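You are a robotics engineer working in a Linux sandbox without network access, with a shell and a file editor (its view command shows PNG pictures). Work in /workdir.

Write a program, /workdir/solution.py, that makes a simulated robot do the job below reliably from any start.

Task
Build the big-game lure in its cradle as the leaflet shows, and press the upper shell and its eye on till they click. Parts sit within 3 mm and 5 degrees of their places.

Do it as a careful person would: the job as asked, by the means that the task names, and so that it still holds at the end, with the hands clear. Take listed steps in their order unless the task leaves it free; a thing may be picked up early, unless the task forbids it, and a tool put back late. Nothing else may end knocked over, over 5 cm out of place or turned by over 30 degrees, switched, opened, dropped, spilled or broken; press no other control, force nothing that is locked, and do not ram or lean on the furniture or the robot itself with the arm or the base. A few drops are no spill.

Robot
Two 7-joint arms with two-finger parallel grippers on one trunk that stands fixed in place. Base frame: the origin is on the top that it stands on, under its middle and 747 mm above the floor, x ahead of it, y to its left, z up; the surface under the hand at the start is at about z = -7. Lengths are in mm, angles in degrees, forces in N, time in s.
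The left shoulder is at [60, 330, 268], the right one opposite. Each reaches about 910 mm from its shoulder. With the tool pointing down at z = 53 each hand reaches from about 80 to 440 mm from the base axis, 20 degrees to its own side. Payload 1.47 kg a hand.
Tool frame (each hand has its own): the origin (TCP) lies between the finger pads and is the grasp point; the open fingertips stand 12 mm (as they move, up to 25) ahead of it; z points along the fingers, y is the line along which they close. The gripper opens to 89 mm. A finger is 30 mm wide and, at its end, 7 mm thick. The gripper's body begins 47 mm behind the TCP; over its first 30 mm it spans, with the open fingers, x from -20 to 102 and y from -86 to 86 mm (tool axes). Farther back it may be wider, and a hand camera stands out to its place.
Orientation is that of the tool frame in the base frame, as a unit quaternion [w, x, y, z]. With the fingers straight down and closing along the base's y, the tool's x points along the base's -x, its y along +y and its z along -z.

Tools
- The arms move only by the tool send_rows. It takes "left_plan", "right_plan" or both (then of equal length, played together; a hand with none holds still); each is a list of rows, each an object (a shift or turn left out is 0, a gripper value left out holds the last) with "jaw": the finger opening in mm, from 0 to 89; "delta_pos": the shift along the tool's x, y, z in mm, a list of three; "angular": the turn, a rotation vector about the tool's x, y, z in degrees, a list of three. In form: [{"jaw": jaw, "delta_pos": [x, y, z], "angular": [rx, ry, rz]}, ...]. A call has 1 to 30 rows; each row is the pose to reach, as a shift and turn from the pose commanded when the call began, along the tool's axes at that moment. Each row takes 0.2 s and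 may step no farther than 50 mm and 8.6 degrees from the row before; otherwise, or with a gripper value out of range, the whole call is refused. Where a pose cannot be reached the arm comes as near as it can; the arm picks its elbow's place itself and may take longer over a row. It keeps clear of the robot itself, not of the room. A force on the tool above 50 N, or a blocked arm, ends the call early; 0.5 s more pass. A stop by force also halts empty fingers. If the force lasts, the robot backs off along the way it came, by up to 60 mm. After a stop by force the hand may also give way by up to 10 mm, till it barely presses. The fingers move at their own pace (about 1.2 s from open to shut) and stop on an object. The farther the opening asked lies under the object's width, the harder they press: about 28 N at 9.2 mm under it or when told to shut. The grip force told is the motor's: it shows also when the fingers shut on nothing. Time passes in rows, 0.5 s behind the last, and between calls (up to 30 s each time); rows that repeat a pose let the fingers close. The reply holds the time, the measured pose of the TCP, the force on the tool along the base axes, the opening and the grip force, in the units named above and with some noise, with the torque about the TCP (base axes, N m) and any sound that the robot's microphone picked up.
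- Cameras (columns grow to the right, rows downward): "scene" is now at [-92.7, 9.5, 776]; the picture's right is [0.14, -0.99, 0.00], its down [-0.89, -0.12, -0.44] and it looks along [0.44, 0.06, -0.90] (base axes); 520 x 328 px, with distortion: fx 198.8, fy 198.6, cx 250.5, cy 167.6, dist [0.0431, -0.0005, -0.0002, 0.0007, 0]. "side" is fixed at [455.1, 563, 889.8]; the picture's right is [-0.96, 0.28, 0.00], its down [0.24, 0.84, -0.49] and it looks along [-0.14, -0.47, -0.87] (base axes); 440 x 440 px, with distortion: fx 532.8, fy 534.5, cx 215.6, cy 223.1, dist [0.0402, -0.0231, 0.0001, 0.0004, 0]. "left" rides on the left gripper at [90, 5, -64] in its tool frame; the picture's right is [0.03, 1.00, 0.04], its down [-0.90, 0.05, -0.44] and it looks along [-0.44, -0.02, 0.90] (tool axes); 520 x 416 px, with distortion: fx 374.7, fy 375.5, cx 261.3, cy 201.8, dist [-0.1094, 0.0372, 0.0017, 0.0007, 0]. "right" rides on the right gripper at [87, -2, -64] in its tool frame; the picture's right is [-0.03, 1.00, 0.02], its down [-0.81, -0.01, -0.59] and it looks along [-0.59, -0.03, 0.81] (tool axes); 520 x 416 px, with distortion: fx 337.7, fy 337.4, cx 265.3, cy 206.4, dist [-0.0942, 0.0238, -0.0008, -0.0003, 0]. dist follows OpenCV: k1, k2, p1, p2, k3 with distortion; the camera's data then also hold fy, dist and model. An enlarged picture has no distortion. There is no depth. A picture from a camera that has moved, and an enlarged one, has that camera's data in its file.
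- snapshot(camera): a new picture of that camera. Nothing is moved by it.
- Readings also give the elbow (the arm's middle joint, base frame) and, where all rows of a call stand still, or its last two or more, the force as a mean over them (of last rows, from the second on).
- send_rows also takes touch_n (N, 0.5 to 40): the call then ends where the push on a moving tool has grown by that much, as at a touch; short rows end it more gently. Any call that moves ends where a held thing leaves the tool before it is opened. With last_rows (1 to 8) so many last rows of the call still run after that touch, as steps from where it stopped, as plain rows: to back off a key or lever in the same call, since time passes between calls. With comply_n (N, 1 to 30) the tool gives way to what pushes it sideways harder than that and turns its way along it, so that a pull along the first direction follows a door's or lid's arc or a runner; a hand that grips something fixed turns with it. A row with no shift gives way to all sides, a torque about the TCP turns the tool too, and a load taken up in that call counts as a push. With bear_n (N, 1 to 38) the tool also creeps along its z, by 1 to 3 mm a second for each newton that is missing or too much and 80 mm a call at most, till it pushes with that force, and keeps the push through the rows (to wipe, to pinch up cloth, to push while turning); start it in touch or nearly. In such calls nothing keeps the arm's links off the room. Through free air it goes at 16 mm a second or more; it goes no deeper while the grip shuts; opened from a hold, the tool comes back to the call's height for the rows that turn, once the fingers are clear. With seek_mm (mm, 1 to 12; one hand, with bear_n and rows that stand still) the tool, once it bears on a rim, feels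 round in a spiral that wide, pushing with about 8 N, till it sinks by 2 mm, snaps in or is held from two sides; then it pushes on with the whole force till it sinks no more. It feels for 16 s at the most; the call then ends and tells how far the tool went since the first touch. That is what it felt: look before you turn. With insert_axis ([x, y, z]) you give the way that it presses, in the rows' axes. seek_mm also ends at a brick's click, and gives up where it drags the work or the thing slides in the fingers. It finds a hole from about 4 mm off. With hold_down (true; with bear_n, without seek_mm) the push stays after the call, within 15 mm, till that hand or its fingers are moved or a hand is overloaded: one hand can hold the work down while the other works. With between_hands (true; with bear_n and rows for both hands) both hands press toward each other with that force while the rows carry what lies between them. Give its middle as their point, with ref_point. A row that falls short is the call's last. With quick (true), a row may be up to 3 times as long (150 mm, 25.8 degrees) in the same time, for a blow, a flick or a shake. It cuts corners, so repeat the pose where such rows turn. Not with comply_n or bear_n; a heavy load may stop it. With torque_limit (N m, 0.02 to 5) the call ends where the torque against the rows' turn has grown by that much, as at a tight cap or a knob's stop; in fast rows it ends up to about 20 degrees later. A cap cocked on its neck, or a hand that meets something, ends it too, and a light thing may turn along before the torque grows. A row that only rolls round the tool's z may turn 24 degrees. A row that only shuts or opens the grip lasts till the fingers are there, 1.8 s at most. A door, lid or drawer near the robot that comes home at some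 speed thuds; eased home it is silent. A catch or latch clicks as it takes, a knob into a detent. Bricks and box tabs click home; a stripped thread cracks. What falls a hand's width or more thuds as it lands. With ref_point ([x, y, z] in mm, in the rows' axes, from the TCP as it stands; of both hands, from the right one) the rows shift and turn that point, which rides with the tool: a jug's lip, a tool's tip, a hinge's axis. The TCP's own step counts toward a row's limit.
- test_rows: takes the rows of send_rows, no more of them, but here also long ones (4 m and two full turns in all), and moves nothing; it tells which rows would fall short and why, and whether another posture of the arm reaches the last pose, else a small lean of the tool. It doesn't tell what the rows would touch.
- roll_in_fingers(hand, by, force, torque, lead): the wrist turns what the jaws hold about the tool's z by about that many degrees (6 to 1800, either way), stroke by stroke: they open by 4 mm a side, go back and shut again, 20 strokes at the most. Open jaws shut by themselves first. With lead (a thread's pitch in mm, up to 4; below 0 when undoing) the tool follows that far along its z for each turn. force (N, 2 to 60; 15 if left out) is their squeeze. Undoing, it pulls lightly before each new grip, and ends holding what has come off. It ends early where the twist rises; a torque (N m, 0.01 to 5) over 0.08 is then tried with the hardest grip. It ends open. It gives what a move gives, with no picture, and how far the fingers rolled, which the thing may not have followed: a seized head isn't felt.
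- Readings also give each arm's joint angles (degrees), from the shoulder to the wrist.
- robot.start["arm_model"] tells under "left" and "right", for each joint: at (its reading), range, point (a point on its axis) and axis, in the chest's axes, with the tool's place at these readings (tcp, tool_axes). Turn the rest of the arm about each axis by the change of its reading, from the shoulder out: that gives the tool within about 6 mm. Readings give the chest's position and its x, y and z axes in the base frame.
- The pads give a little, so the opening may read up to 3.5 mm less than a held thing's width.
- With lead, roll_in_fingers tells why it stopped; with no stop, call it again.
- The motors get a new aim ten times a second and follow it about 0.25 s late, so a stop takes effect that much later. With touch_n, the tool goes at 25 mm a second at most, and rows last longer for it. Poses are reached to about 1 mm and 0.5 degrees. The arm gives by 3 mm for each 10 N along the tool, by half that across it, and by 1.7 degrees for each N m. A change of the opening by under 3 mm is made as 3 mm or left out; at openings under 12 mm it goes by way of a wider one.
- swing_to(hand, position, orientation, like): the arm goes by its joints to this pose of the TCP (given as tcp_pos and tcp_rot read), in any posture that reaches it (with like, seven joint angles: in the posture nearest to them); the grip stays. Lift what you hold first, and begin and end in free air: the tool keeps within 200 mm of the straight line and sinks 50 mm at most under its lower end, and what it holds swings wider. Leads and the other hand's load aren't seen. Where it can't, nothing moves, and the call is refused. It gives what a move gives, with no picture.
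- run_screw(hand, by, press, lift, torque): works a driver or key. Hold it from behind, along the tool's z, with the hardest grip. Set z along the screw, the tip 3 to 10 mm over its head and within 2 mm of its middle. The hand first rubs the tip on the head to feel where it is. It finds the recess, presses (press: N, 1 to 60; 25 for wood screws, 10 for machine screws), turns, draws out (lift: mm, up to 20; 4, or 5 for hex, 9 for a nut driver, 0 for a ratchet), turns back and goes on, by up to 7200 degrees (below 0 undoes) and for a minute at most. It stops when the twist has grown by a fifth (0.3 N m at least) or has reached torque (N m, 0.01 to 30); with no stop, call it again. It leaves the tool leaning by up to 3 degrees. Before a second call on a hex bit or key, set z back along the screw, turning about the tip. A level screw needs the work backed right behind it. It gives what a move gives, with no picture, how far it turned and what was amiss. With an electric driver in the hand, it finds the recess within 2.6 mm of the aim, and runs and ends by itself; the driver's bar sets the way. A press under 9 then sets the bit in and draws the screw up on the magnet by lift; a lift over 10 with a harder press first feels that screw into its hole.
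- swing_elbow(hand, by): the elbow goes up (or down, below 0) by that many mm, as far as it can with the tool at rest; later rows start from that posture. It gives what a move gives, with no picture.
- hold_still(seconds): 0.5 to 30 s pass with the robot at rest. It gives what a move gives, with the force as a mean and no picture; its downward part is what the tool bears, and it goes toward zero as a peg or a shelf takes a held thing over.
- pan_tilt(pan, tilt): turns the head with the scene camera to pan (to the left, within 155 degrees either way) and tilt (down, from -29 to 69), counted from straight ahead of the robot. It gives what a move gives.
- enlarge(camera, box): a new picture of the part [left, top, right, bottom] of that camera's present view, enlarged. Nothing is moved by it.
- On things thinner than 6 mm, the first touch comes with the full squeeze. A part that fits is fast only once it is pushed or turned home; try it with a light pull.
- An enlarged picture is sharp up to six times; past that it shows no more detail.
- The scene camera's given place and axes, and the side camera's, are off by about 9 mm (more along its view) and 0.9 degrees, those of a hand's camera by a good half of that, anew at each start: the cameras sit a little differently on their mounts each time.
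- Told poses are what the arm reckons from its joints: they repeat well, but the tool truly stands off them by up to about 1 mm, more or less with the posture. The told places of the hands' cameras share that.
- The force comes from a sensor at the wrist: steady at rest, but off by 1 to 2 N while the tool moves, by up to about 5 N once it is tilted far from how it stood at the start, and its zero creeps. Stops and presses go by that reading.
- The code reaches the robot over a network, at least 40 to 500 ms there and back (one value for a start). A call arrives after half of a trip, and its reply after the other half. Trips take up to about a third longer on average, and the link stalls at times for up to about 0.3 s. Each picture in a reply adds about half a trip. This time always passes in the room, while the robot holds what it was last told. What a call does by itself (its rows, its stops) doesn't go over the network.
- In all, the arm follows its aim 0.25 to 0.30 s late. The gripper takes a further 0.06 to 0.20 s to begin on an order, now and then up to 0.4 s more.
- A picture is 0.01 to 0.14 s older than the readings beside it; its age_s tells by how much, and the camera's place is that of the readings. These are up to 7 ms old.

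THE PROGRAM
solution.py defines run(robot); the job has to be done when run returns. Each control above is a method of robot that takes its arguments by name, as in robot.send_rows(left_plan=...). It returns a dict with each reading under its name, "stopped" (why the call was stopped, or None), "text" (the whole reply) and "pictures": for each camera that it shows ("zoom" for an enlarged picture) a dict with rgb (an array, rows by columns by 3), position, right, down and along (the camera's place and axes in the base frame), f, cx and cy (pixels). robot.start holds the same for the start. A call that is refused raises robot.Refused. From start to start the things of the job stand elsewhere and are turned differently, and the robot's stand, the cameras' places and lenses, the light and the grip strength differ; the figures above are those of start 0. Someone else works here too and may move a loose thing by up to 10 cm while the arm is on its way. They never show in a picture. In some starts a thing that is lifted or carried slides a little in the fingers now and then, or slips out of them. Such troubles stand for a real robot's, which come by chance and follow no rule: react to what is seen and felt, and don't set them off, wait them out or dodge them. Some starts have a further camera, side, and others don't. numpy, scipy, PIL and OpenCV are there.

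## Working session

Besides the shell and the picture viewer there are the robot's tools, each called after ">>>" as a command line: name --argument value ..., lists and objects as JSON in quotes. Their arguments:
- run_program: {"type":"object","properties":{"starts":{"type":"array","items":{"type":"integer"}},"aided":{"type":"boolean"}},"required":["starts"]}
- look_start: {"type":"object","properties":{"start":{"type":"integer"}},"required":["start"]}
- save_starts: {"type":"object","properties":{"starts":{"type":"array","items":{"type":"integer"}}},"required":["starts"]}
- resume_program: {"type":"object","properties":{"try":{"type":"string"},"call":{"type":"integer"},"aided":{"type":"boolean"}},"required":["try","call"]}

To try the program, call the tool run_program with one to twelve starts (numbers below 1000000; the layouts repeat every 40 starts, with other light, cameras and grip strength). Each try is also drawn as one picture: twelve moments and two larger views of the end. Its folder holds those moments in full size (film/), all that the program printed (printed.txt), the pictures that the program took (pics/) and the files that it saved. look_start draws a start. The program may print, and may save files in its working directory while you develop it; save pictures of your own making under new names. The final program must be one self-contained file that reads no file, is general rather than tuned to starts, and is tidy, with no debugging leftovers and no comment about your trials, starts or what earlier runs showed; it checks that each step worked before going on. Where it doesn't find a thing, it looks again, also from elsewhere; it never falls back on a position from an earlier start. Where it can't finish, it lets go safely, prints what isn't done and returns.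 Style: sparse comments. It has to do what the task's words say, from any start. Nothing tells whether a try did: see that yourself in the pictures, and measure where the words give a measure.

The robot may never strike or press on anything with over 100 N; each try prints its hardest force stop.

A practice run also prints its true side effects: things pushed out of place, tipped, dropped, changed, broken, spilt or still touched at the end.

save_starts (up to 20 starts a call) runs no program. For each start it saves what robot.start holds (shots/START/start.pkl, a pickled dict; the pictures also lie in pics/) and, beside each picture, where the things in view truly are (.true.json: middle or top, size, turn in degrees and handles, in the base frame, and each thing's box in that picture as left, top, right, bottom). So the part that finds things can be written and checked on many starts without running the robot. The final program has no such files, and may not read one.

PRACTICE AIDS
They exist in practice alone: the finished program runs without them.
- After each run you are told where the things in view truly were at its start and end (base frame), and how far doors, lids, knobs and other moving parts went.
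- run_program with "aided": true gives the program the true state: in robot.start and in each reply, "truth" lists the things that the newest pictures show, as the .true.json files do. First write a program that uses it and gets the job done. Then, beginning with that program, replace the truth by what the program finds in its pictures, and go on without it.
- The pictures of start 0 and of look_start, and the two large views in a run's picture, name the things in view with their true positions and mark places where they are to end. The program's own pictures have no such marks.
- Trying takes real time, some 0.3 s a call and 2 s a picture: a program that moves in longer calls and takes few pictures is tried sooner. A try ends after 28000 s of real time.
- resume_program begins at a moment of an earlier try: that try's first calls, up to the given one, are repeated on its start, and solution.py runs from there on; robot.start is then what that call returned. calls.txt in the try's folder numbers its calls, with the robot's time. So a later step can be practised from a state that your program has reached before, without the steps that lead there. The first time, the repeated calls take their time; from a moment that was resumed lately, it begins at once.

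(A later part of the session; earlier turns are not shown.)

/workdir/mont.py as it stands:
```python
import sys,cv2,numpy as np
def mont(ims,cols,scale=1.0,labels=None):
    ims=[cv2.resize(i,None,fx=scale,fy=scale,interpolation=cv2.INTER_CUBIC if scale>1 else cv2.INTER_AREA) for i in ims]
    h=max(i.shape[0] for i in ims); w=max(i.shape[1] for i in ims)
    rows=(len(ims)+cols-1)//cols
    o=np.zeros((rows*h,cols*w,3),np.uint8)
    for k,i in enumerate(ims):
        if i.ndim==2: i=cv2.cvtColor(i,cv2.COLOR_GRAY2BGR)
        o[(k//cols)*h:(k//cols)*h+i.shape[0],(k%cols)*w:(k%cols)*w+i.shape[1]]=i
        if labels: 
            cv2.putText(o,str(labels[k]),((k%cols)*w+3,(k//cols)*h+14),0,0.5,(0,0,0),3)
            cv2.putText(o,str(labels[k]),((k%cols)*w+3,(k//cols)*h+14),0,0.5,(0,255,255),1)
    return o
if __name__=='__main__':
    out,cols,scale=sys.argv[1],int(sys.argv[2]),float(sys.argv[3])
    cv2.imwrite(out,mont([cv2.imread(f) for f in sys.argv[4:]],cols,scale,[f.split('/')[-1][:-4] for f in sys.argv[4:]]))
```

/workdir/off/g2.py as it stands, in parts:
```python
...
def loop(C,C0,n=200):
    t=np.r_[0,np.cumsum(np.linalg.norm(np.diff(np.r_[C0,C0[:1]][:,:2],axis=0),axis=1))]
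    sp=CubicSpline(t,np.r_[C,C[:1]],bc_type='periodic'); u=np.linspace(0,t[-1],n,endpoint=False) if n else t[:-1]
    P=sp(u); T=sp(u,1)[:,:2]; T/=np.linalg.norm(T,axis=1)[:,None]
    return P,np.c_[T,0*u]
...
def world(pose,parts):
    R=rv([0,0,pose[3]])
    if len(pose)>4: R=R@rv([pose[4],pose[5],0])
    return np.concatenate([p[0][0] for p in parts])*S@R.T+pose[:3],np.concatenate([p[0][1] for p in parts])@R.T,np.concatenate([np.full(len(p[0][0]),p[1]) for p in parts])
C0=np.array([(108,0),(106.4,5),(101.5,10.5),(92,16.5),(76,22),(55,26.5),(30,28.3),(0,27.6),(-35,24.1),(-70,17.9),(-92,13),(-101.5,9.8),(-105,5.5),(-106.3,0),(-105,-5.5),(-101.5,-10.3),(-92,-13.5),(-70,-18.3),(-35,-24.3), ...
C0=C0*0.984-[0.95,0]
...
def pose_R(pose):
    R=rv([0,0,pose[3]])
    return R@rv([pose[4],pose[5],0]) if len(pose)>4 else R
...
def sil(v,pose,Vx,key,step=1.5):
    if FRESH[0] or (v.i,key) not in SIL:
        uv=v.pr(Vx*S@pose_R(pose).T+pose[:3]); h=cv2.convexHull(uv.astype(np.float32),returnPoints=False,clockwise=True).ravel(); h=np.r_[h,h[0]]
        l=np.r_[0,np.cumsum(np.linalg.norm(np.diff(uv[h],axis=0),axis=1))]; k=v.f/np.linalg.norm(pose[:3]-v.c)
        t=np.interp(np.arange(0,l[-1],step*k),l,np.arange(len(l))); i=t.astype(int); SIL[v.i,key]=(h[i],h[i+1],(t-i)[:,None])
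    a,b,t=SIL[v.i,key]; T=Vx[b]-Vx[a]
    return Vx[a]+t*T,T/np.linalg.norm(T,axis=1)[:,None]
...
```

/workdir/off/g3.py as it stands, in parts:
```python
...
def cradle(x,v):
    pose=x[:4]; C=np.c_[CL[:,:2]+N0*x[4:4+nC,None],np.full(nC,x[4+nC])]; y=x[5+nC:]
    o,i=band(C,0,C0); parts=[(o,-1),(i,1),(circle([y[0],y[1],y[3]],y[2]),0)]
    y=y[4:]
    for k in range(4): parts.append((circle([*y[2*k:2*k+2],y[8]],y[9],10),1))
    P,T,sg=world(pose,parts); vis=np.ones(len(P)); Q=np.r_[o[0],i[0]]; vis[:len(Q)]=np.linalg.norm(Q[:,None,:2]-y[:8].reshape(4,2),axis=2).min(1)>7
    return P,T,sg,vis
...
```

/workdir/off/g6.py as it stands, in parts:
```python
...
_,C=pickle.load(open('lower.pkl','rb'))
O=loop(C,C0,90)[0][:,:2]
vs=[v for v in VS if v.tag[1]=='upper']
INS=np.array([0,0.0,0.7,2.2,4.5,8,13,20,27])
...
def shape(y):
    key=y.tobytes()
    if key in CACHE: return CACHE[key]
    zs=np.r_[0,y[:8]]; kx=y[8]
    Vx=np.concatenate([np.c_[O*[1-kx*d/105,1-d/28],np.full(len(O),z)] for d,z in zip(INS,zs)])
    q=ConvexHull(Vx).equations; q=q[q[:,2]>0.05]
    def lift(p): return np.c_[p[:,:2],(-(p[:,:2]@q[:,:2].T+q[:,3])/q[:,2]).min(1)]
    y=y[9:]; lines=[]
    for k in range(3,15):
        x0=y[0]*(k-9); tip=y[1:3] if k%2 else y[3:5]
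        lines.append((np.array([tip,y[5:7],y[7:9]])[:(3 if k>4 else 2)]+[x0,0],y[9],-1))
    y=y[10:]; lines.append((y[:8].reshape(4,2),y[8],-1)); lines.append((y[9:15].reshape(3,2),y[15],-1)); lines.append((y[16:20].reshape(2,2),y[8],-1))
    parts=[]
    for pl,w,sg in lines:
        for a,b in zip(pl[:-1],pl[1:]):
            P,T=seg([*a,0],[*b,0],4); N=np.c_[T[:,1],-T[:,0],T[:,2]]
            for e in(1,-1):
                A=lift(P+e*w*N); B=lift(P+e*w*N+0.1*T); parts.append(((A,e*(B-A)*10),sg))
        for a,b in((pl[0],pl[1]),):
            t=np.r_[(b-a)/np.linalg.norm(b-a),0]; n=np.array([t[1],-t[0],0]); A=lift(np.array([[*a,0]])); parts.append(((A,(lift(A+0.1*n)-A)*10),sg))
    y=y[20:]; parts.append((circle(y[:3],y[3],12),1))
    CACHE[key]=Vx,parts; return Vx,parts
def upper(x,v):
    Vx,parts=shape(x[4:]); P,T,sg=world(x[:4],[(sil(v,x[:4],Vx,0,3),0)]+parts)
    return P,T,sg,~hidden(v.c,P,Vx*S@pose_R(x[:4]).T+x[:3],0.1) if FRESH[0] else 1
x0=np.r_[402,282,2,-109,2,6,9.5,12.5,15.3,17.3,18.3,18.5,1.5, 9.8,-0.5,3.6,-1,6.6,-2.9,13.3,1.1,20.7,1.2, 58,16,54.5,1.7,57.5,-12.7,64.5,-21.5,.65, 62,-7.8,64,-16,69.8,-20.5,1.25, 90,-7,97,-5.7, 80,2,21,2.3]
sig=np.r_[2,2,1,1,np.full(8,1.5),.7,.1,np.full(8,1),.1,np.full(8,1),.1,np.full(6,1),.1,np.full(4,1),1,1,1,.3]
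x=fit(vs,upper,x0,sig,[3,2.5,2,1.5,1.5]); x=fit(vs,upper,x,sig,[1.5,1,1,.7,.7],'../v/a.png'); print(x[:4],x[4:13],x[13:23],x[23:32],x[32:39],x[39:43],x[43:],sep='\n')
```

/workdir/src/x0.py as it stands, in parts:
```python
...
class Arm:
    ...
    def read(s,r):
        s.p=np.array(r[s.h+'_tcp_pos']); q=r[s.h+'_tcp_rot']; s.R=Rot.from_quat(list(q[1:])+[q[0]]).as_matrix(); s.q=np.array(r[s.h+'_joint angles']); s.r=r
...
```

View /workdir/v/a.png

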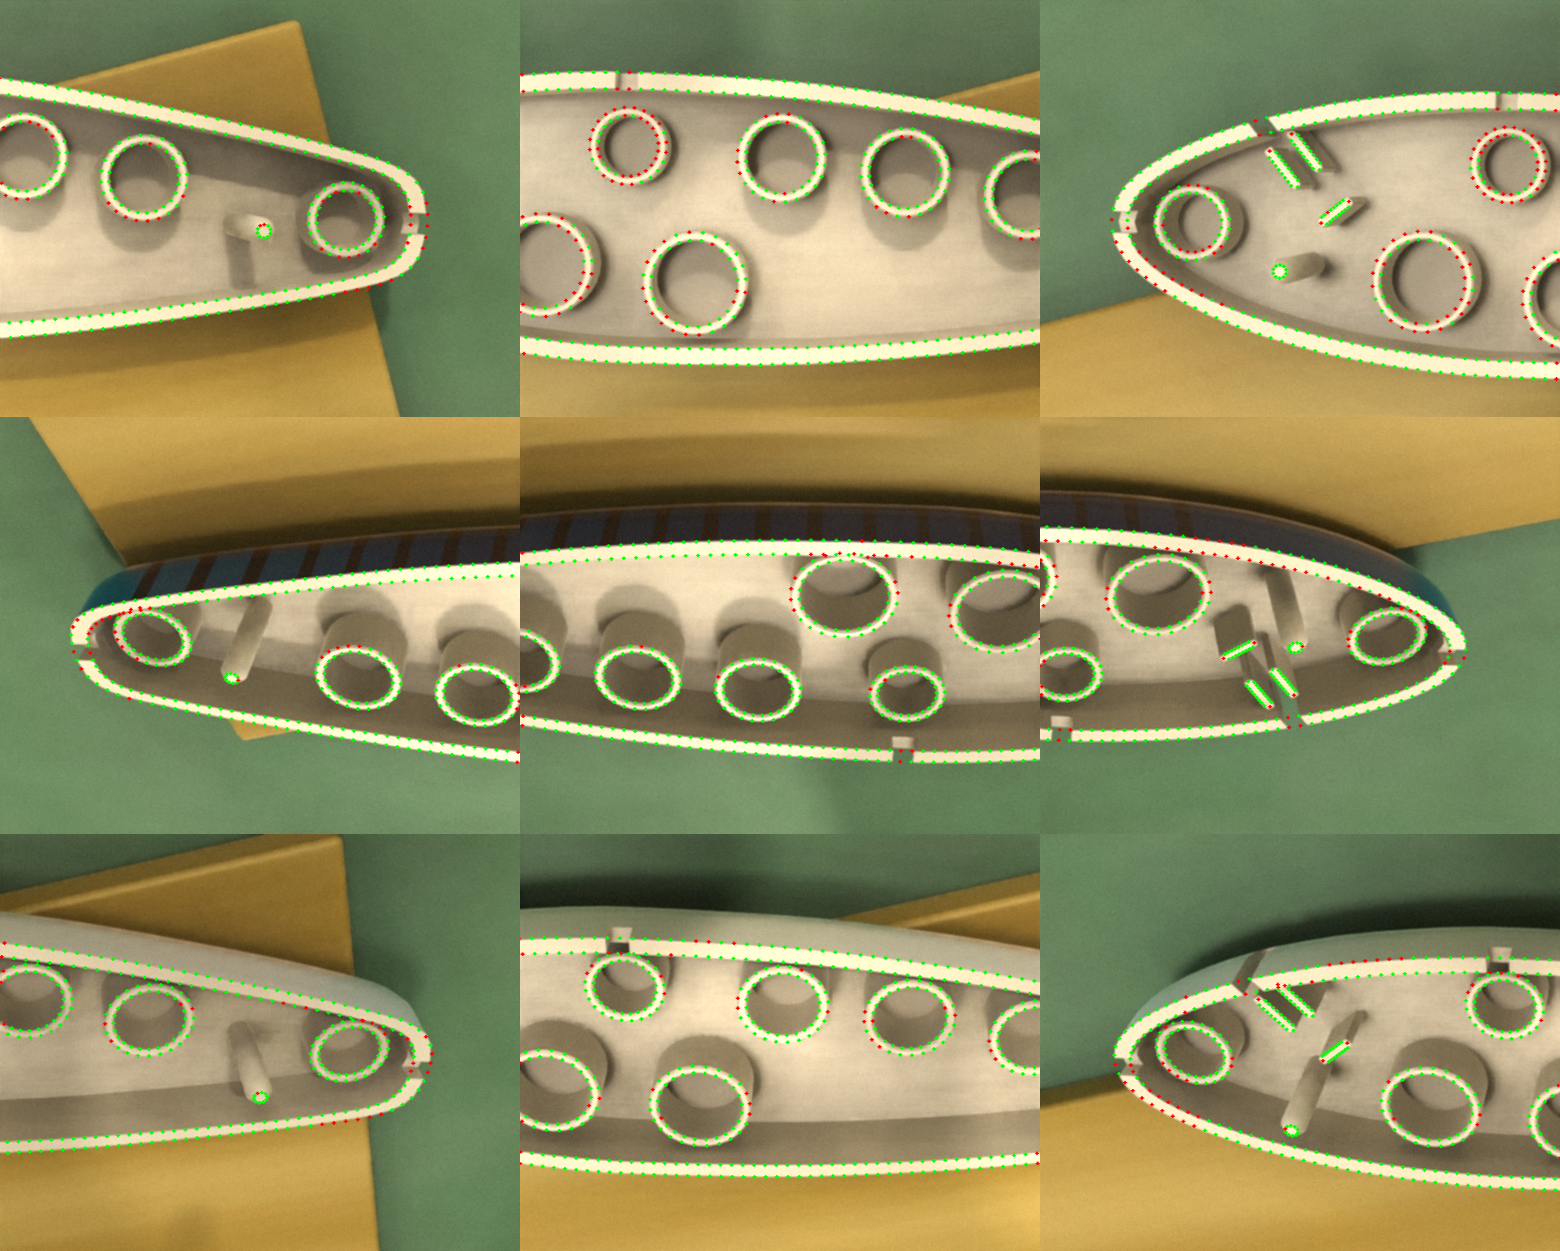

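```bash
cd /workdir/off; export DZ=4.1; sed -i 's/if FRESH\[0\] else 1$/if FRESH[0] else np.ones(len(P))/' g6.py; python3 g6.py
```

```text
median 0.132 n 2633 shift 0.7
median 0.096 n 2488 shift 0.39
[ 401.91  281.46    2.86 -109.75]
[ 4.33 12.45  9.5  12.5  16.66 17.3  16.73 16.89  0.97]
[ 9.61 -0.4   4.13 -0.38  6.96 -3.29 13.59  1.09 20.67  1.21]
[ 56.62  16.99  53.47   2.97  56.78 -11.42  64.62 -21.4    0.6 ]
[ 60.8   -6.54  63.28 -15.24  70.4  -19.54   1.27]
[88.05 -5.26 96.58 -3.57]
[79.78  3.27 20.81  2.07]
```

View /workdir/v/a.png

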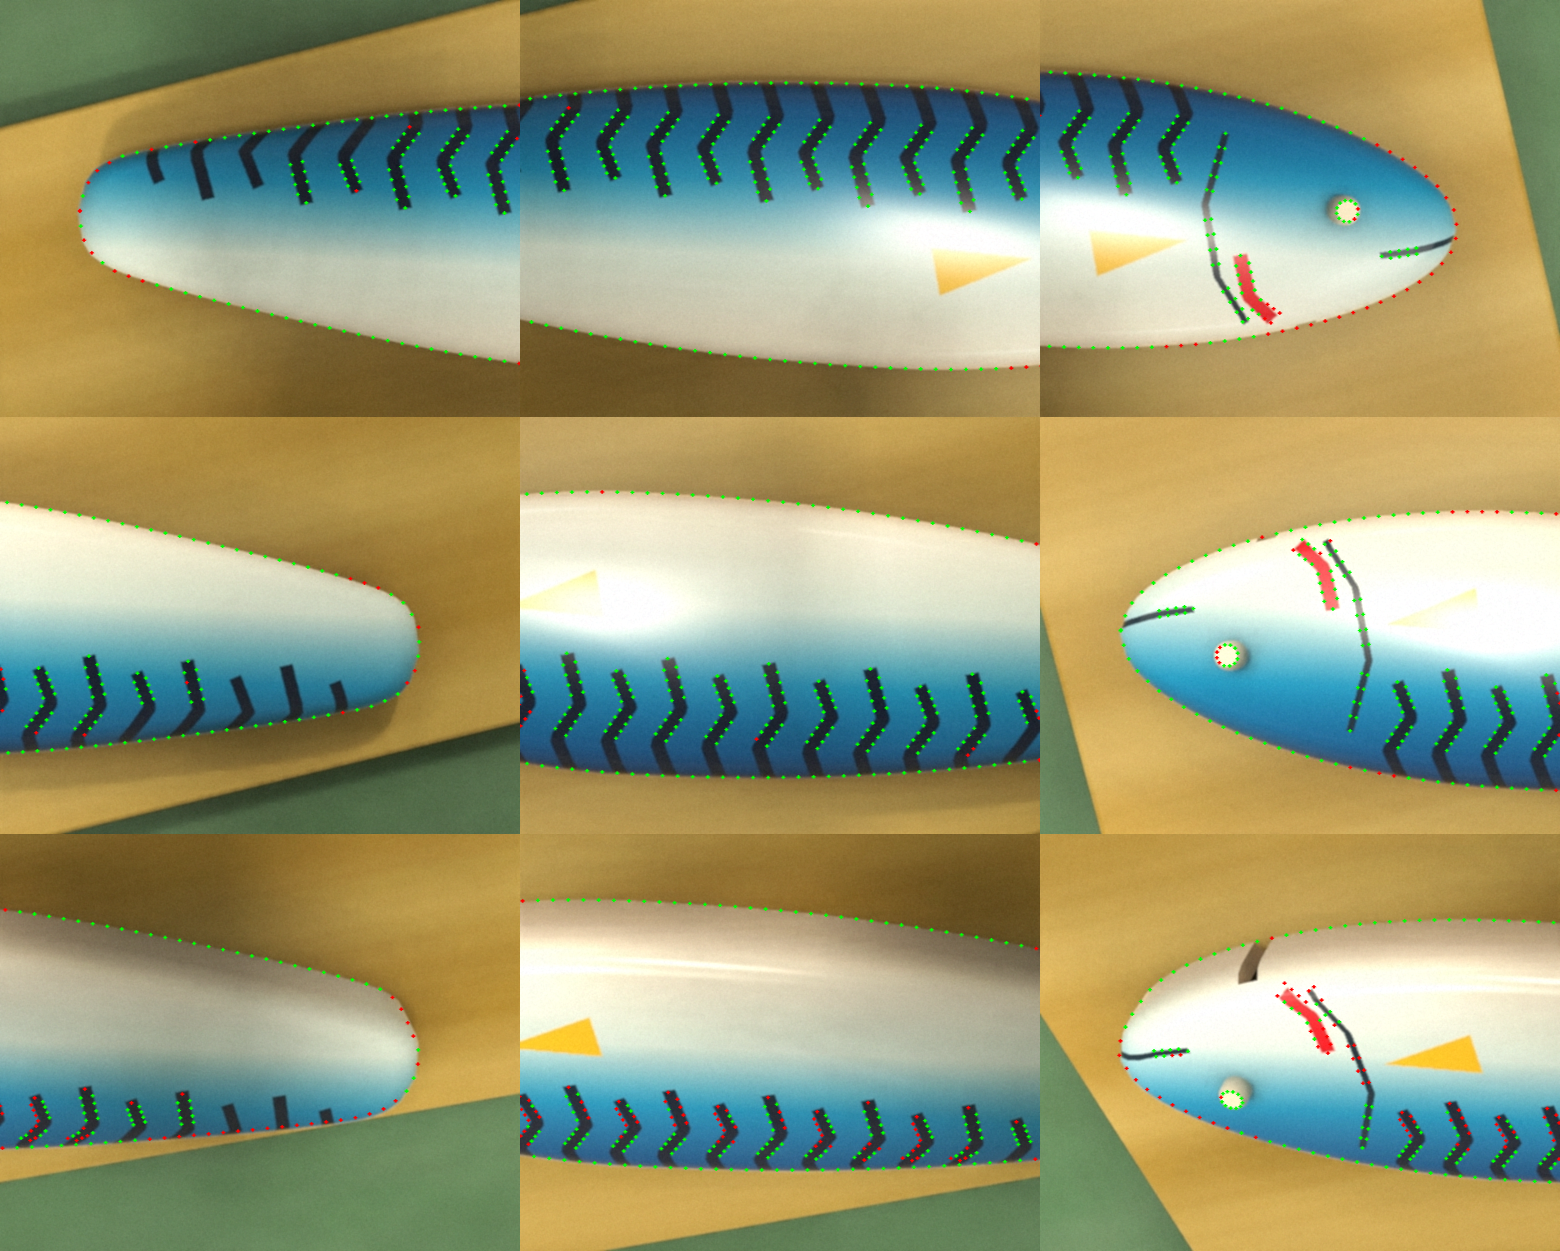

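```bash
cd /workdir/off; export DZ=4.1; python3 - <<'E'
s=open('g6.py').read()
s=s.replace("O=loop(C,C0,90)[0][:,:2]","""H=np.array([(105,0),(103.7,4.85),(98.9,10.1),(89.5,15.8),(73.9,21.55),(53.2,25.97),(28.6,27.75),(-1,27.15),(-35.4,23.8),(-69.9,17.86),(-91.5,13.3),(-100.7,9.7),(-104.1,5.3),(-105,0)])
H=np.r_[H,H[-2:0:-1]*[1,-1]]; O=loop(H,H,140)[0][:,:2]""")
s=s.replace("zs=np.r_[0,y[:8]]; kx=y[8]","zs=[0,6,10,13,15,16.4,17]; INS=np.r_[0,y[:6]]; kx=y[8]")
s=s.replace("402,282,2,-109,2,6,9.5,12.5,15.3,17.3,18.3,18.5,1.5, 9.8,-0.5,3.6,-1,6.6,-2.9,13.3,1.1,20.7,1.2, 58,16,54.5,1.7,57.5,-12.7,64.5,-21.5,.65, 62,-7.8,64,-16,69.8,-20.5,1.25, 90,-7,97,-5.7, 80,2,21,2.3]","401.9,281.5,2.6,-109.7,.1,.6,1.5,2.6,4,6,0,0,1, 9.6,-0.4,4.1,-.4,7,-3.3,13.6,1.1,20.7,1.2, 56.6,17,53.5,3,56.8,-11.4,63.5,-19.5,.6, 60.8,-6.5,63.3,-15.2,68.5,-18.7,1.25, 88,-5.3,96.6,-3.6, 80,3,21,2]")
s=s.replace("np.full(8,1.5),.7","[.1,.3,.4,.5,.6,1,.2,.2],.3").replace("Vx,parts=shape(x[4:]); P,T,sg=world(x[:4],[(sil(v,x[:4],Vx,0,3),0)]+parts)","Vx,parts=shape(x[4:]); po=np.r_[x[:4],x[10:12]]; P,T,sg=world(po,[(sil(v,po,Vx,0,3),0)]+parts)").replace("pose_R(x[:4])","pose_R(po)").replace("[3,2.5,2,1.5,1.5]","[1.5,1.5]")
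open('g6.py','w').write(s)
E
python3 g6.py
```

```text
median 0.058 n 2638 shift 0.52
median 0.055 n 2677 shift 0.45
[ 401.91  281.55    2.83 -109.66]
[ 0.03  0.34  0.96  2.62  4.19  6.38 -0.29 -0.13  1.09]
[ 9.59 -0.21  4.06 -0.19  6.88 -3.11 13.53  1.39 20.68  1.2 ]
[ 56.73  16.8   53.54   2.86  56.72 -11.23  62.96 -19.89   0.6 ]
[ 60.86  -6.75  63.1  -14.68  68.11 -19.15   1.27]
[88.07 -5.47 96.63 -3.77]
[79.94  3.07 20.9   2.1 ]
```

```bash
cd /workdir; cat > src/a_geo.py <<'E'
"""Builds the big-game lure in its cradle. Lengths in mm, angles in degrees, poses as 4x4 matrices."""
from itertools import product

import cv2
import numpy as np
from scipy.interpolate import CubicSpline
from scipy.spatial import ConvexHull
from scipy.spatial.transform import Rotation

UP = np.array([0.0, 0.0, 1.0])


# ---------------------------------------------------------------- poses

def shift(x=0.0, y=0.0, z=0.0):
    pose = np.eye(4)
    pose[:3, 3] = x, y, z
    return pose


def turn(x=0.0, y=0.0, z=0.0):
    pose = np.eye(4)
    pose[:3, :3] = cv2.Rodrigues(np.radians([x, y, z]))[0]
    return pose


def inv(pose):
    return np.linalg.inv(pose)


def apply(pose, points):
    return np.asarray(points, float) @ pose[:3, :3].T + pose[:3, 3]


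def norm(v):
    return np.linalg.norm(v, axis=-1)


def unit(v):
    return v / (norm(v)[..., None] + 1e-12)


def wrap(angle):
    return (angle + 180) % 360 - 180


def heading(v):
    return np.degrees(np.arctan2(v[..., 1], v[..., 0]))


def angle_between(a, b):
    return np.degrees(np.arccos(np.clip((unit(a) * unit(b)).sum(-1), -1, 1)))


def rotvec(pose):
    return Rotation.from_matrix(pose[:3, :3]).as_rotvec(degrees=True)


def nudged(pose, twist, pivot):
    """The pose turned by twist[3:] about the pivot and shifted by twist[:3]."""
    return shift(*(pivot + twist[:3])) @ turn(*twist[3:]) @ shift(*-pivot) @ pose


def facing_down(yaw, lean=0.0):
    """Tool orientation with the camera on the side of yaw; a positive lean raises the camera."""
    return turn(z=yaw) @ turn(x=180) @ turn(y=lean)


# ---------------------------------------------------------------- shapes, at nominal size

SHELL_HEIGHT = 17.0
SHELL_FLOOR = -13.6
CRADLE_HEIGHT = 20.0
BOARD_HEIGHT = 9.0
STUD = (80.0, 3.0)
# x, half width and wall thickness along the lure's outline
OUTLINE = [(105, 0, 3.1), (103.7, 4.85, 3.0), (98.9, 10.1, 2.85), (89.5, 15.8, 2.85), (73.9, 21.55, 3.0),
           (53.2, 25.97, 3.15), (28.6, 27.75, 3.15), (-1, 27.15, 3.1), (-35.4, 23.8, 2.85),
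           (-69.9, 17.86, 2.45), (-91.5, 13.3, 2.45), (-100.7, 9.7, 2.85), (-104.1, 5.3, 3.2), (-105, 0, 3.2)]
# height and inset of a shell's wall
DOME = [(0, 0), (6, 0.03), (10, 0.34), (13, 0.96), (15, 2.6), (16.4, 4.2), (17, 6.4)]
# radius, length, chamfer
CYLINDERS = {"weight": (6.5, 26.0, 1.0), "rattle": (8.0, 26.0, 1.2), "hanger": (5.5, 23.5, 1.0)}
# kind, x, y and yaw of the sockets, in the leaflet's order
SOCKETS = [("weight", -50, -7, 0), ("weight", -26, -10.5, 0), ("weight", -2, -12.5, 0),
           ("rattle", 14, 12.5, 0), ("rattle", 44, 10, 0),
           ("hanger", 91, 0, 0), ("hanger", 28, -13.8, -90), ("hanger", -91, 0, 180)]
LIP_SLOT = shift(70.06, -13.15) @ turn(z=-50.2)
BRIGHT, DARK = 1, -1


def circle(radius, x=0.0, y=0.0, z=0.0, count=48):
    a = np.linspace(0, 2 * np.pi, count + 1)
    return np.c_[x + radius * np.cos(a), y + radius * np.sin(a), np.full(count + 1, float(z))]


def lathe(profile, x=0.0, y=0.0, count=48):
    return np.concatenate([circle(radius, x, y, z, count)[1:] for radius, z in profile])


def grid(xs, ys, zs):
    return np.array(list(product(xs, ys, zs)), float)


def polyline(corners, pieces=4):
    corners = np.array(corners, float)
    at = np.linspace(0, len(corners) - 1, pieces * (len(corners) - 1) + 1)
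    return np.column_stack([np.interp(at, range(len(corners)), column) for column in corners.T])


def mark(line, half_width=0.0, tone=0, normal=UP):
    """Rows of point, tangent, surface normal (zero for a wire), half width (zero for an edge) and tone."""
    rows = np.zeros((len(line) - 1, 11))
    rows[:, :3], rows[:, 3:6] = (line[1:] + line[:-1]) / 2, unit(line[1:] - line[:-1])
    rows[:, 6:9], rows[:, 9], rows[:, 10] = normal, half_width, tone
    return rows


def ring_mark(radius, x, y, z, count=24, **style):
    return mark(circle(radius / np.cos(np.pi / count), x, y, z, count), **style)


def outline(inset=0.0, z=0.0, count=160):
    """The lure's closed outline and the wall's thickness along it."""
    half = np.array(OUTLINE, float)
    knots = np.r_[half, half[-2::-1] * [1, -1, 1]]
    along = np.r_[0, np.cumsum(norm(np.diff(knots[:, :2], axis=0)))]
    curve = CubicSpline(along, knots, bc_type="periodic")(np.linspace(0, along[-1], count + 1))
    return np.c_[curve[:, :2] * [1 - inset / 100, 1 - inset / 28], np.full(count + 1, float(z))], curve[:, 2]


class Solid:
    """A convex body."""

    def __init__(self, corners):
        self.corners = corners
        self.planes = np.unique(ConvexHull(corners).equations.round(5), axis=0)

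    def blocks(self, eye, points, grow):
        """Whether the body, grown a little, lies between the eye and each point."""
        rate = (points - eye) @ self.planes[:, :3].T + 1e-9
        crossing = (grow - self.planes[:, :3] @ eye - self.planes[:, 3]) / rate
        return np.where(rate < 0, crossing, 0).max(1) < np.where(rate > 0, crossing, 1).min(1)

    def drape(self, line):
        top = self.planes[self.planes[:, 2] > 0.05]
        return np.c_[line, (-(line @ top[:, :2].T + top[:, 3]) / top[:, 2]).min(1)]

    def cloud(self, step):
        spans = [np.linspace(a, b, int((b - a) / step) + 2) for a, b in zip(self.corners.min(0), self.corners.max(0))]
        points = grid(*spans)
        return np.r_[points[(points @ self.planes[:, :3].T + self.planes[:, 3]).max(1) < 0.3], self.corners[::3]]


class Shape:
    """What a part looks like: the outlines of its convex solids and the marks on it."""

    def __init__(self, scale, solids, marks, hollow=False):
        self.solids = [Solid(scale * corners) for corners in solids]
        self.marks = np.concatenate(marks)
        self.marks[:, [0, 1, 2, 9]] *= scale
        self.hollow = hollow
        points = np.concatenate([solid.corners for solid in self.solids])
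        self.centre = (points.min(0) + points.max(0)) / 2
        points = np.r_[points, self.marks[:, :3]]
        self.radius = norm(points - self.centre).max()
        self.step = 3.0 if self.radius > 60 else 1.2
        self.cloud = np.concatenate([solid.cloud(self.step + 2) for solid in self.solids] + [self.marks[::2, :3]])

    def outline_marks(self, solid, pixels, eye):
        hull = solid.corners[cv2.convexHull(pixels.astype(np.float32), returnPoints=False).ravel()]
        sides = np.roll(hull, -1, axis=0) - hull
        along = np.r_[0, np.cumsum(norm(np.cross(sides, unit(hull - eye))))]
        at = np.interp(np.arange(0.1, along[-1], self.step), along, range(len(along)))
        side = at.astype(int)
        rows = np.zeros((len(at), 11))
        rows[:, :3], rows[:, 3:6] = hull[side] + (at - side)[:, None] * sides[side], unit(sides[side])
        for other in self.solids:
            if other is not solid:
                rows = rows[~other.blocks(eye, 2 * rows[:, :3] - eye, -0.05)]
        return rows

    def seen_marks(self, pose, view):
        """The marks and outlines that show in the view, in the part's frame."""
        eye = apply(inv(pose), view.eye)
        rows = self.marks.copy()
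        sight = unit(eye - rows[:, :3])
        wire = norm(rows[:, 6:9]) == 0
        rows[wire, 6:9] = sight[wire]
        rows = rows[(rows[:, 6:9] * sight).sum(1) > 0.15]
        if not self.hollow:
            for solid in self.solids:
                rows = rows[~solid.blocks(eye, rows[:, :3], -0.1)]
            rows = np.concatenate([rows] + [self.outline_marks(solid, view.project(apply(pose, solid.corners)), eye)
                                            for solid in self.solids])
        return rows


def cradle_shape(scale):
    spots = [(x, side * y) for x, y in ((99.7, 15.3), (-102.6, 14.35)) for side in (-1, 1)]
    pegs = [lathe([(4, 0), (4, 7.3), (1.8, 11.3)], x, y, 24) for x, y in spots]
    return Shape(scale, pegs, [mark(outline(-1.95)[0], 0.7, DARK), ring_mark(6, *STUD, 0)])


def lower_shape(scale):
    edge, wall = outline()
    middle = edge + np.cross(UP, unit(np.gradient(edge, axis=0))) * wall[:, None] / 2
    marks = [mark(middle, (wall[1:] + wall[:-1]) / 4, BRIGHT)]
    for kind, x, y, _ in SOCKETS:
        top = -5.4 if kind == "hanger" else -3.4
        marks.append(ring_mark(CYLINDERS[kind][0] + 1.25, x, y, top, half_width=0.78, tone=BRIGHT))
    for rib in ([(-4, 2.78, -3), (4, 2.78, -3)], [(-4, -2.78, -3), (4, -2.78, -3)], [(-13, -3, -3), (-13, 3, -3)]):
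        marks.append(mark(apply(LIP_SLOT, polyline(rib)), 0.82, BRIGHT))
    marks += [ring_mark(1.2, x, y, 8.15, 6) for x, y in ((-71, 2), (69, 8))]
    return Shape(scale, [np.concatenate([outline(inset, -z, 60)[0] for z, inset in DOME])], marks, hollow=True)


def upper_shape(scale):
    dome = Solid(np.concatenate([outline(inset, z, 120)[0] for z, inset in DOME]))
    lines = [([(56.73, 16.8), (53.54, 2.86), (56.72, -11.23), (62, -18.6)], 0.6),
             ([(60.86, -6.75), (63.1, -14.68), (67, -18.2)], 1.25), ([(88.07, -5.47), (96.63, -3.77)], 0.6)]
    for k in range(-6, 6):
        stripe = np.array([(-0.2, 6.88 if k % 2 else 4.06), (-3.11, 13.53), (1.39, 20.68)]) + [9.59 * k, 0]
        lines.append((stripe if k > -4 else stripe[:2], 1.2))
    marks = [mark(dome.drape(polyline(line)), half_width, DARK) for line, half_width in lines]
    return Shape(scale, [dome.corners], marks + [ring_mark(2.05, *STUD, 20.9, 12)])


def cylinder_shape(scale, kind):
    radius, length, chamfer = CYLINDERS[kind]
    face = radius - chamfer
    marks = [ring_mark(face, 0, 0, length), ring_mark(face, 0, 0, 0, normal=-UP),
             ring_mark(radius, 0, 0, length - chamfer), ring_mark(radius, 0, 0, chamfer, normal=-UP)]
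    if kind == "hanger":
        marks += [ring_mark(4.15, 20.6, 0, length / 2, half_width=0.9, normal=0),
                  mark(polyline([(6, 0, length / 2), (15, 0, length / 2)], 10), 0.9, normal=0)]
    return Shape(scale, [lathe([(face, 0), (radius, chamfer), (radius, length - chamfer), (face, length)])], marks)


def lip_shape(scale):
    profile = [(24.6, 13.6), (27.4, 16.7), (43.45, 16.7), (50.9, 10.6), (52.8, 0)]
    blade = np.concatenate([grid([x], (-1.38, 1.38), (-z, z)) for x, z in profile])
    neck = grid((0, 25.5), (-1.38, 1.38), (-13.6, 13.6))
    marks = []
    for side in (-1, 1):
        marks.append(ring_mark(2.65, 0, 0, 13.6 * side, 16, normal=side * UP)[2:-2])
        for y in (-1.38, 1.38):
            for start, end, z in ((3, 24, 13.6 * side), (28, 43, 16.7 * side)):
                marks.append(mark(polyline([(start, y, z), (end, y, z)], 8), normal=side * UP))
    return Shape(scale, [blade, neck, lathe([(2.65, -13.6), (2.65, 13.6)], count=24)], marks)


def eye_shape(scale):
    body = lathe([(7.2, 0), (7.2, 3.95), (6.9, 5.65), (5.6, 7.0), (3.95, 7.4)])
    return Shape(scale, [body], [ring_mark(3.95, 0, 0, 7.4)])


def make_shapes(scale):
    shapes = {kind: cylinder_shape(scale, kind) for kind in CYLINDERS}
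    shapes.update({"cradle": cradle_shape(scale), "lower shell": lower_shape(scale),
                   "upper shell": upper_shape(scale), "lip": lip_shape(scale), "eye": eye_shape(scale)})
    return shapes


def tip_reach(opening):
    """How far the fingertips stand ahead of the TCP."""
    return np.sqrt(55 ** 2 - (opening / 2 - 9) ** 2) - 30


def finger_boxes(opening):
    """Spans in x, y and z of the fingers, in the tool frame."""
    tip, pad = tip_reach(opening), opening / 2
    boxes = []
    for side in (-1, 1):
        boxes += [[(-15.5, 15.5), sorted((side * pad, side * (pad + 7))), (tip - 42, tip)],
                  [(-9, 9), sorted((side * pad, side * (pad + 13))), (tip - 42, tip - 8)],
                  [(-15.5, 15.5), sorted((side * (pad + 2), side * (pad + 42))), (-60, tip - 40)]]
    return boxes


def hand_boxes(opening):
    body = [[(-38, 38), (-58, 58), (-150, -45)], [(-62, -30), (-18, 18), (-116, -72)],
            [(30, 114), (-24, 24), (-125, -56)], [(-60, 60), (-60, 60), (-300, -150)]]
    return np.array(finger_boxes(opening) + body, float)

E
cat > src/b_vision.py <<'E'

# ---------------------------------------------------------------- pictures

def camera_pose(picture):
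    pose = shift(*picture["position"])
    pose[:3, :3] = Rotation.from_matrix(np.c_[picture["right"], picture["down"], picture["along"]]).as_matrix()
    return pose


class View:
    """Enlarged pictures from one camera pose, joined into one pinhole picture."""

    def __init__(self, pictures, mount_error=np.eye(4)):
        self.told = camera_pose(pictures[-1])
        self.correct(mount_error)
        self.f = float(np.mean([p["f"] for p in pictures]))
        spans = np.array([(np.array([(0, 0), p["rgb"].shape[1::-1]]) - [p["cx"], p["cy"]]) * self.f / p["f"]
                          for p in pictures])
        self.centre = -spans[:, 0].min(0)
        self.size = np.round(spans[:, 1].max(0) + self.centre).astype(int)
        total = np.zeros((self.size[1], self.size[0], 4), np.float32)
        for picture, span in zip(pictures, spans):
            tile = np.dstack([picture["rgb"], np.ones(picture["rgb"].shape[:2])]).astype(np.float32)
            warp = np.c_[np.eye(2) * self.f / picture["f"], span[0] + self.centre]
            total += cv2.warpAffine(tile, warp, tuple(self.size))
        self.covered = total[..., 3] > 0.01
        self.rgb = cv2.GaussianBlur(total[..., :3] / np.maximum(total[..., 3:], 0.01), (0, 0), 0.8)
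        self.blockers = []

    def correct(self, mount_error):
        self.pose = self.told @ mount_error
        self.eye = self.pose[:3, 3]

    def project(self, points):
        local = (points - self.eye) @ self.pose[:3, :3]
        return local[..., :2] / np.maximum(local[..., 2:], 1) * self.f + self.centre

    def rays(self, pixels):
        flat = (np.asarray(pixels, float) - self.centre) / self.f
        return flat @ self.pose[:3, :2].T + self.pose[:3, 2]

    def on_level(self, rays, z):
        return self.eye + rays * (z - self.eye[2]) / np.minimum(rays[..., 2:], -1e-3)

    def pixel_size(self, point):
        return max((point - self.eye) @ self.pose[:3, 2], 1) / self.f

    def sample(self, pixels, blur=0.0):
        rgb = cv2.GaussianBlur(self.rgb, (0, 0), blur) if blur > 0.5 else self.rgb
        return cv2.remap(rgb, pixels.astype(np.float32), None, cv2.INTER_CUBIC, borderMode=cv2.BORDER_REPLICATE)

    def shows(self, points, blockers=(), grow=0.4):
        pixels = self.project(points)
        free = ((pixels > 3) & (pixels < self.size - 4)).all(1)
        for solid, pose in [*self.blockers, *blockers]:
            back = inv(pose)
            free &= ~solid.blocks(apply(back, self.eye), apply(back, points), grow)
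        return free

    def plan(self, centre, radius, pixel):
        """The picture laid on the level of centre, indexed by x and y, and the point of each cell."""
        steps = np.arange(-int(radius / pixel), int(radius / pixel) + 1) * pixel
        points = centre + np.stack(np.meshgrid(steps, steps, [0.0], indexing="ij"), -1)[:, :, 0]
        return self.sample(self.project(points), 0.45 * pixel / self.pixel_size(centre)), points


def match(shape, poses, view, radius, pixel, keep=1, blockers=()):
    """Slides each pose level by up to radius to where its edges agree best with the view; the best come first."""
    centre = apply(poses[0], shape.centre)
    half = int((1.15 * shape.radius + 12) / pixel)
    flat, points = view.plan(centre, radius + half * pixel, pixel)
    flat = cv2.GaussianBlur(flat, (0, 0), 0.6)
    gx, gy = np.gradient(flat, axis=(0, 1))
    xx, yy, xy = (cv2.GaussianBlur(v.sum(2), (0, 0), 0.6) for v in (gx * gx, gy * gy, gx * gy))
    floor = 25 + 0.5 * cv2.GaussianBlur(xx + yy, (0, 0), 2.5)
    field = np.dstack([xx - yy, 2 * xy]) / (xx + yy + floor)[..., None]
    found = []
    for pose in poses:
        rows = shape.seen_marks(pose, view)
        if radius < 25:
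            rows = rows[view.shows(apply(pose, rows[:, :3]), blockers)]
        if len(rows) < 10:
            continue
        spots, ahead = (view.on_level(apply(pose, rows[:, :3] + d * rows[:, 3:6]) - view.eye, centre[2]) for d in (0, 0.1))
        tangents = unit(ahead - spots)
        doubled = np.radians(2 * heading(tangents))
        template = np.zeros((2 * half + 1, 2 * half + 1, 2), np.float32)
        for side in (-1, 1):
            cells = np.round((spots + side * rows[:, 9:10] * np.cross(UP, tangents) - centre) / pixel).astype(int)
            cells = np.clip(cells + half, 0, 2 * half)
            np.add.at(template, (cells[:, 0], cells[:, 1]), np.c_[np.cos(doubled), np.sin(doubled)])
        scores = cv2.matchTemplate(field, template, cv2.TM_CCORR) / (2 * len(rows))
        i, j = np.unravel_index(scores.argmax(), scores.shape)
        found.append((scores[i, j], shift(*(points[i + half, j + half] - centre)) @ pose))
    return [pose for _, pose in sorted(found, key=lambda entry: -entry[0])[:keep]]


def trace(shape, pose, view, reach, blockers=()):
    """Looks up to reach beside each visible mark for its picture.

    Gives the marks' points, the normals of the planes of sight in which they were found, and weights."""
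    rows = shape.seen_marks(pose, view)
    rows = rows[view.shows(apply(pose, rows[:, :3]), blockers)]
    if not len(rows):
        return np.zeros((0, 3)), np.zeros((0, 3)), np.zeros(0)
    across = unit(np.cross(rows[:, 6:9], rows[:, 3:6])) * rows[:, 9:10]
    pixels, ahead, beside = (view.project(apply(pose, rows[:, :3] + d)) for d in (0, 0.1 * rows[:, 3:6], across))
    tangents = unit(ahead - pixels)
    normals = tangents[:, ::-1] * [1, -1]
    half_widths = np.abs(((beside - pixels) * normals).sum(1))
    half_widths = np.where(rows[:, 9] > 0, np.maximum(half_widths, 1.2), 0)
    span = int(np.clip(reach / view.pixel_size(apply(pose, shape.centre)), 2, 60))
    offsets = np.arange(-span - 1, span + 1.1, 0.5)
    strength, tones = 1.0, rows[:, 10:]
    for side in (-1, 1):
        line = pixels[:, None] + (offsets + side * half_widths[:, None])[..., None] * normals[:, None]
        colours = sum(view.sample(line + d * tangents[:, None]) for d in (-1.5, 0, 1.5)) / 3
        slope = colours[:, 2:] - colours[:, :-2]
        strength = strength * np.where(tones == 0, norm(slope) / 1.7, np.maximum(-side * tones * slope.mean(2), 0))
    strength, offsets = np.sqrt(strength), offsets[2:-2]
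    before, peak, after = strength[:, :-2], strength[:, 1:-1], strength[:, 2:]
    merit = np.sqrt(peak) * ((peak >= before) & (peak > after)) * np.exp(-0.8 * (offsets / span) ** 2)
    best = np.arange(len(rows)), merit.argmax(1)
    fine = 0.25 * (after[best] - before[best]) / (np.abs(2 * peak[best] - before[best] - after[best]) + 1e-6)
    found = pixels + (offsets[best[1]] + np.clip(fine, -0.5, 0.5))[:, None] * normals
    weights = np.clip((peak[best] - 1.0) / 2.5, 0, 1) * (merit[best] > 0)
    return rows[:, :3], unit(np.cross(view.rays(found), view.rays(found + tangents))), weights


def robust_step(jacobian, residuals, weights, widths, sigmas, offset):
    """Gauss-Newton step with a prior; residuals beyond their widths count less and less."""
    step = np.zeros(len(sigmas))
    for _ in range(4):
        w = weights / (1 + ((residuals + jacobian @ step) / widths) ** 2) ** 2
        step = -np.linalg.solve(jacobian.T @ (jacobian * w[:, None]) + np.diag(sigmas ** -2.0),
                                jacobian.T @ (w * residuals) + offset / sigmas ** 2)
    return step


def fit(shape, pose, views, sigmas, reaches=(1.5, 1.0, 0.6, 0.4), axes=np.eye(3), blockers=()):
    """Draws the pose onto the edges in the views, within sigmas (three shifts, three turns) along the axes.

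    Gives the pose as the last view has it, and the share of the marks found in the worst view."""
    sigmas = np.r_[sigmas, np.full(3 * len(views) - 3, 0.25), np.full(3, 1e-3)]
    state = np.zeros(len(sigmas))
    for reach in reaches:
        pivot = apply(pose, shape.centre)
        blocks = []
        for k, view in enumerate(views):
            own = slice(6 + 3 * k, 9 + 3 * k)
            points, planes, weights = trace(shape, shift(*state[own]) @ pose, view, reach, blockers)
            points = apply(pose, points)
            jacobian = np.zeros((len(points), len(state)))
            jacobian[:, :6] = np.c_[planes @ axes, np.radians(np.cross(points - pivot, planes)) @ axes]
            jacobian[:, own] = planes
            residuals = ((points + state[own] - view.eye) * planes).sum(1)
            blocks.append((jacobian, residuals, weights, np.full(len(points), view.pixel_size(pivot))))
        jacobian, residuals, weights, pixel = map(np.concatenate, zip(*blocks))
        step = robust_step(jacobian, residuals, weights / np.maximum(0.2, pixel) ** 2,
                           np.maximum(0.5 * reach, pixel), sigmas, state)
        state += step
        pose = nudged(pose, np.r_[axes @ step[:3], axes @ step[3:6]], pivot)
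    shares = [(weights * np.exp(-((residuals + jacobian @ step) / np.maximum(0.25, pixel)) ** 2)).sum()
              / max(len(weights), 25) for jacobian, residuals, weights, pixel in blocks]
    return pose, min(shares)


def best_fit(shape, poses, views, sigmas, **options):
    fits = [fit(shape, pose, views, sigmas, **options) for pose in poses]
    return max(fits, key=lambda entry: entry[1], default=(None, 0.0))


def solve_mount(shape, sightings, scale_sigma):
    """From (view, pose) sightings of one level part: the camera's error on its mount, the part's pose,
    its size against the shape's, and how far the sightings disagree."""
    traces = [trace(shape, pose, view, 0.6) for view, pose in sightings]
    traces = [(points, planes @ view.pose[:3, :3], w) for (points, planes, w), (view, _) in zip(traces, sightings)]
    first = sightings[0][1]
    sigmas = np.r_[3, 3, 5, 0.4, 0.4, 0.4, 30, 30, 30, 5, scale_sigma, np.tile([0.3] * 3 + [0.06] * 3, len(traces))]

    def unpack(x):
        pose = shift(*(first[:3, 3] + x[6:9])) @ turn(z=heading(first[:3, 0]) + x[9])
        return shift(*x[:3]) @ turn(*x[3:6]), pose, 1 + x[10], x[11:].reshape(-1, 6)

    def residuals(x):
        error, pose, scale, slacks = unpack(x)
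        return np.concatenate([
            (apply(inv(view.told @ error) @ nudged(pose, slack, pose[:3, 3]), scale * points) * planes).sum(1)
            for (view, _), (points, planes, _), slack in zip(sightings, traces, slacks)])

    state = np.zeros(len(sigmas))
    weights = np.concatenate([w for _, _, w in traces]) / 0.3 ** 2
    for width in (100, 20, 2, 0.5, 0.3):
        now = residuals(state)
        jacobian = np.column_stack([(residuals(state + d) - now) / 1e-4 for d in 1e-4 * np.eye(len(state))])
        state += robust_step(jacobian, now, weights, width, sigmas, state)
    error, pose, scale, slacks = unpack(state)
    return error, pose, scale, norm(slacks[:, :3]).max()

E
python3 - <<'E'
import json,numpy as np
from itertools import combinations
D=[];Tt=[];SH=[];LF=[]
for s in range(40):
    t=json.load(open(f'shots/{s}/pics/000_scene.true.json'))['things']
    sm=[x for x in t if any(k in x['name'] for k in('weight','rattle','hanger','lip','eye'))]
    D+=[(round(np.linalg.norm(np.subtract(a['centre'],b['centre'])[:2])),s,a['name'][-3:],b['name'][-3:]) for a,b in combinations(sm,2)]
    for x in t:
        if x['name']=='orange t-shirt': Tt.append((round(min(np.linalg.norm(np.subtract(a['centre'],x['centre'])[:2]) for a in sm)),s,x['top_z']))
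        if 'shell' in x['name']:
            d=np.array(x['centre'][:2])-[60,330]
            if np.linalg.norm(d)<185: SH.append((round(np.linalg.norm(d)),s,x['name'][:2],round(np.degrees(np.arctan2(d[1],d[0]))),x['yaw'],x['tilt']))
        if 'leaflet' in x['name']:
            a=np.radians(x['yaw']+90); b=np.array([np.cos(a),np.sin(a)]); e=np.array(x['centre'][:2])-96*b
            for y in t:
                if ('shell' in y['name'] or y in sm or 'cradle' in y['name']):
                    d=np.array(y['centre'][:2])-e; LF.append((round(np.hypot(max(-d@b,0),max(abs(d@[-b[1],b[0]])-210,0))),s,y['name'][:9]))
print(sorted(D)[:12]); print(sorted(Tt)[:10]); print(sorted(SH)); print(sorted(LF)[:12])
for s in range(40):
    t=json.load(open(f'shots/{s}/pics/000_scene.true.json'))['things']
    o=[(x['name'][:9],x['tilt']) for x in t if x.get('tilt') and 'lip' not in x['name']]
    if o: print(s,o,end='; ')
E
```

```text
[(15, 1, 'ger', 'lip'), (18, 18, 'ght', 'ght'), (21, 6, 'ght', 'tle'), (23, 3, 'ght', 'lip'), (23, 5, 'ght', 'lip'), (23, 8, 'ght', 'eye'), (24, 34, 'ght', 'eye'), (25, 37, 'ght', 'ght'), (26, 11, 'ger', 'lip'), (27, 9, 'ger', 'lip'), (27, 10, 'ght', 'ger'), (27, 13, 'ght', 'ght')]
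[(168, 6, 103.0), (173, 7, 111.0), (173, 29, 110.0), (173, 38, 110.0), (174, 18, 102.0), (178, 5, 108.0), (180, 26, 101.0), (180, 34, 111.0), (184, 37, 110.0), (185, 10, 104.0)]
[(130, 26, 'lo', 11, -91.0, 0), (135, 22, 'lo', -17, 98.0, 0), (141, 1, 'up', 26, -77.0, 0), (141, 27, 'lo', 6, 100.0, 0), (146, 28, 'lo', -2, 87.0, 0), (150, 20, 'lo', 37, 102.0, 0), (156, 8, 'lo', 15, -110.0, 0), (160, 12, 'up', -19, -92.0, 0), (162, 29, 'lo', 3, 97.0, 0), (163, 17, 'lo', 26, 73.0, 0), (181, 2, 'lo', -2, 99.0, 0), (183, 23, 'up', 16, -79.0, 0)]
[(54, 39, 'lure ratt'), (63, 15, 'lure ratt'), (72, 30, 'brass wei'), (73, 21, 'brass wei'), (74, 36, 'upper lur'), (78, 26, 'lure ratt'), (84, 21, 'lure ratt'), (86, 39, 'brass wei'), (88, 8, 'lure ratt'), (89, 22, 'lure ratt'), (91, 5, 'lower lur'), (93, 0, 'hook hang')]
0 [('lure ratt', 90)]; 1 [('brass wei', 90)]; 2 [('upper lur', 17)]; 4 [('lower lur', 7)]; 9 [('lower lur', 21)]; 12 [('lure ratt', 9)]; 17 [('brass wei', 90)]; 19 [('upper lur', 5)]; 20 [('brass wei', 90)]; 25 [('brass wei', 90)]; 28 [('upper lur', 5)]; 32 [('lure ratt', 9)]; 33 [('brass wei', 90)]; 34 [('lure ratt', 90)]; 35 [('brass wei', 90), ('lure ratt', 90), ('lure ratt', 90)]; 37 [('lower lur', 5)]; 38 [('lure ratt', 90)]; 
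```

```bash
cd /workdir; python3 - <<'E'
import pickle,cv2,numpy as np,json
from mont import mont
ims=[]
for s in range(40):
    p=pickle.load(open(f'shots/{s}/start.pkl','rb'))['pictures']['scene']
    y,x=np.meshgrid(np.arange(900,-900,-6.),np.arange(800,-150,-6.))
    P=np.stack([x,y,0*x-5],-1); R=np.c_[p['right'],p['down'],p['along']]
    d=((P-p['position'])@R).reshape(-1,3)
    uv=cv2.projectPoints(d,np.zeros(3),np.zeros(3),np.array([[p['f'],0,p['cx']],[0,p['fy'],p['cy']],[0,0,1]]),p['dist'])[0].reshape(*x.shape,2).astype(np.float32)
    im=cv2.remap(p['rgb'],uv,None,cv2.INTER_LINEAR)[:,:,::-1].copy()
    for Y in(500,600): cv2.line(im,((900-Y)//6,0),((900-Y)//6,200),(0,0,255),1)
    ims.append(im)
cv2.imwrite('v/a.png',mont(ims,5,1,list(range(40))))
E
```

```text
(no output)
```

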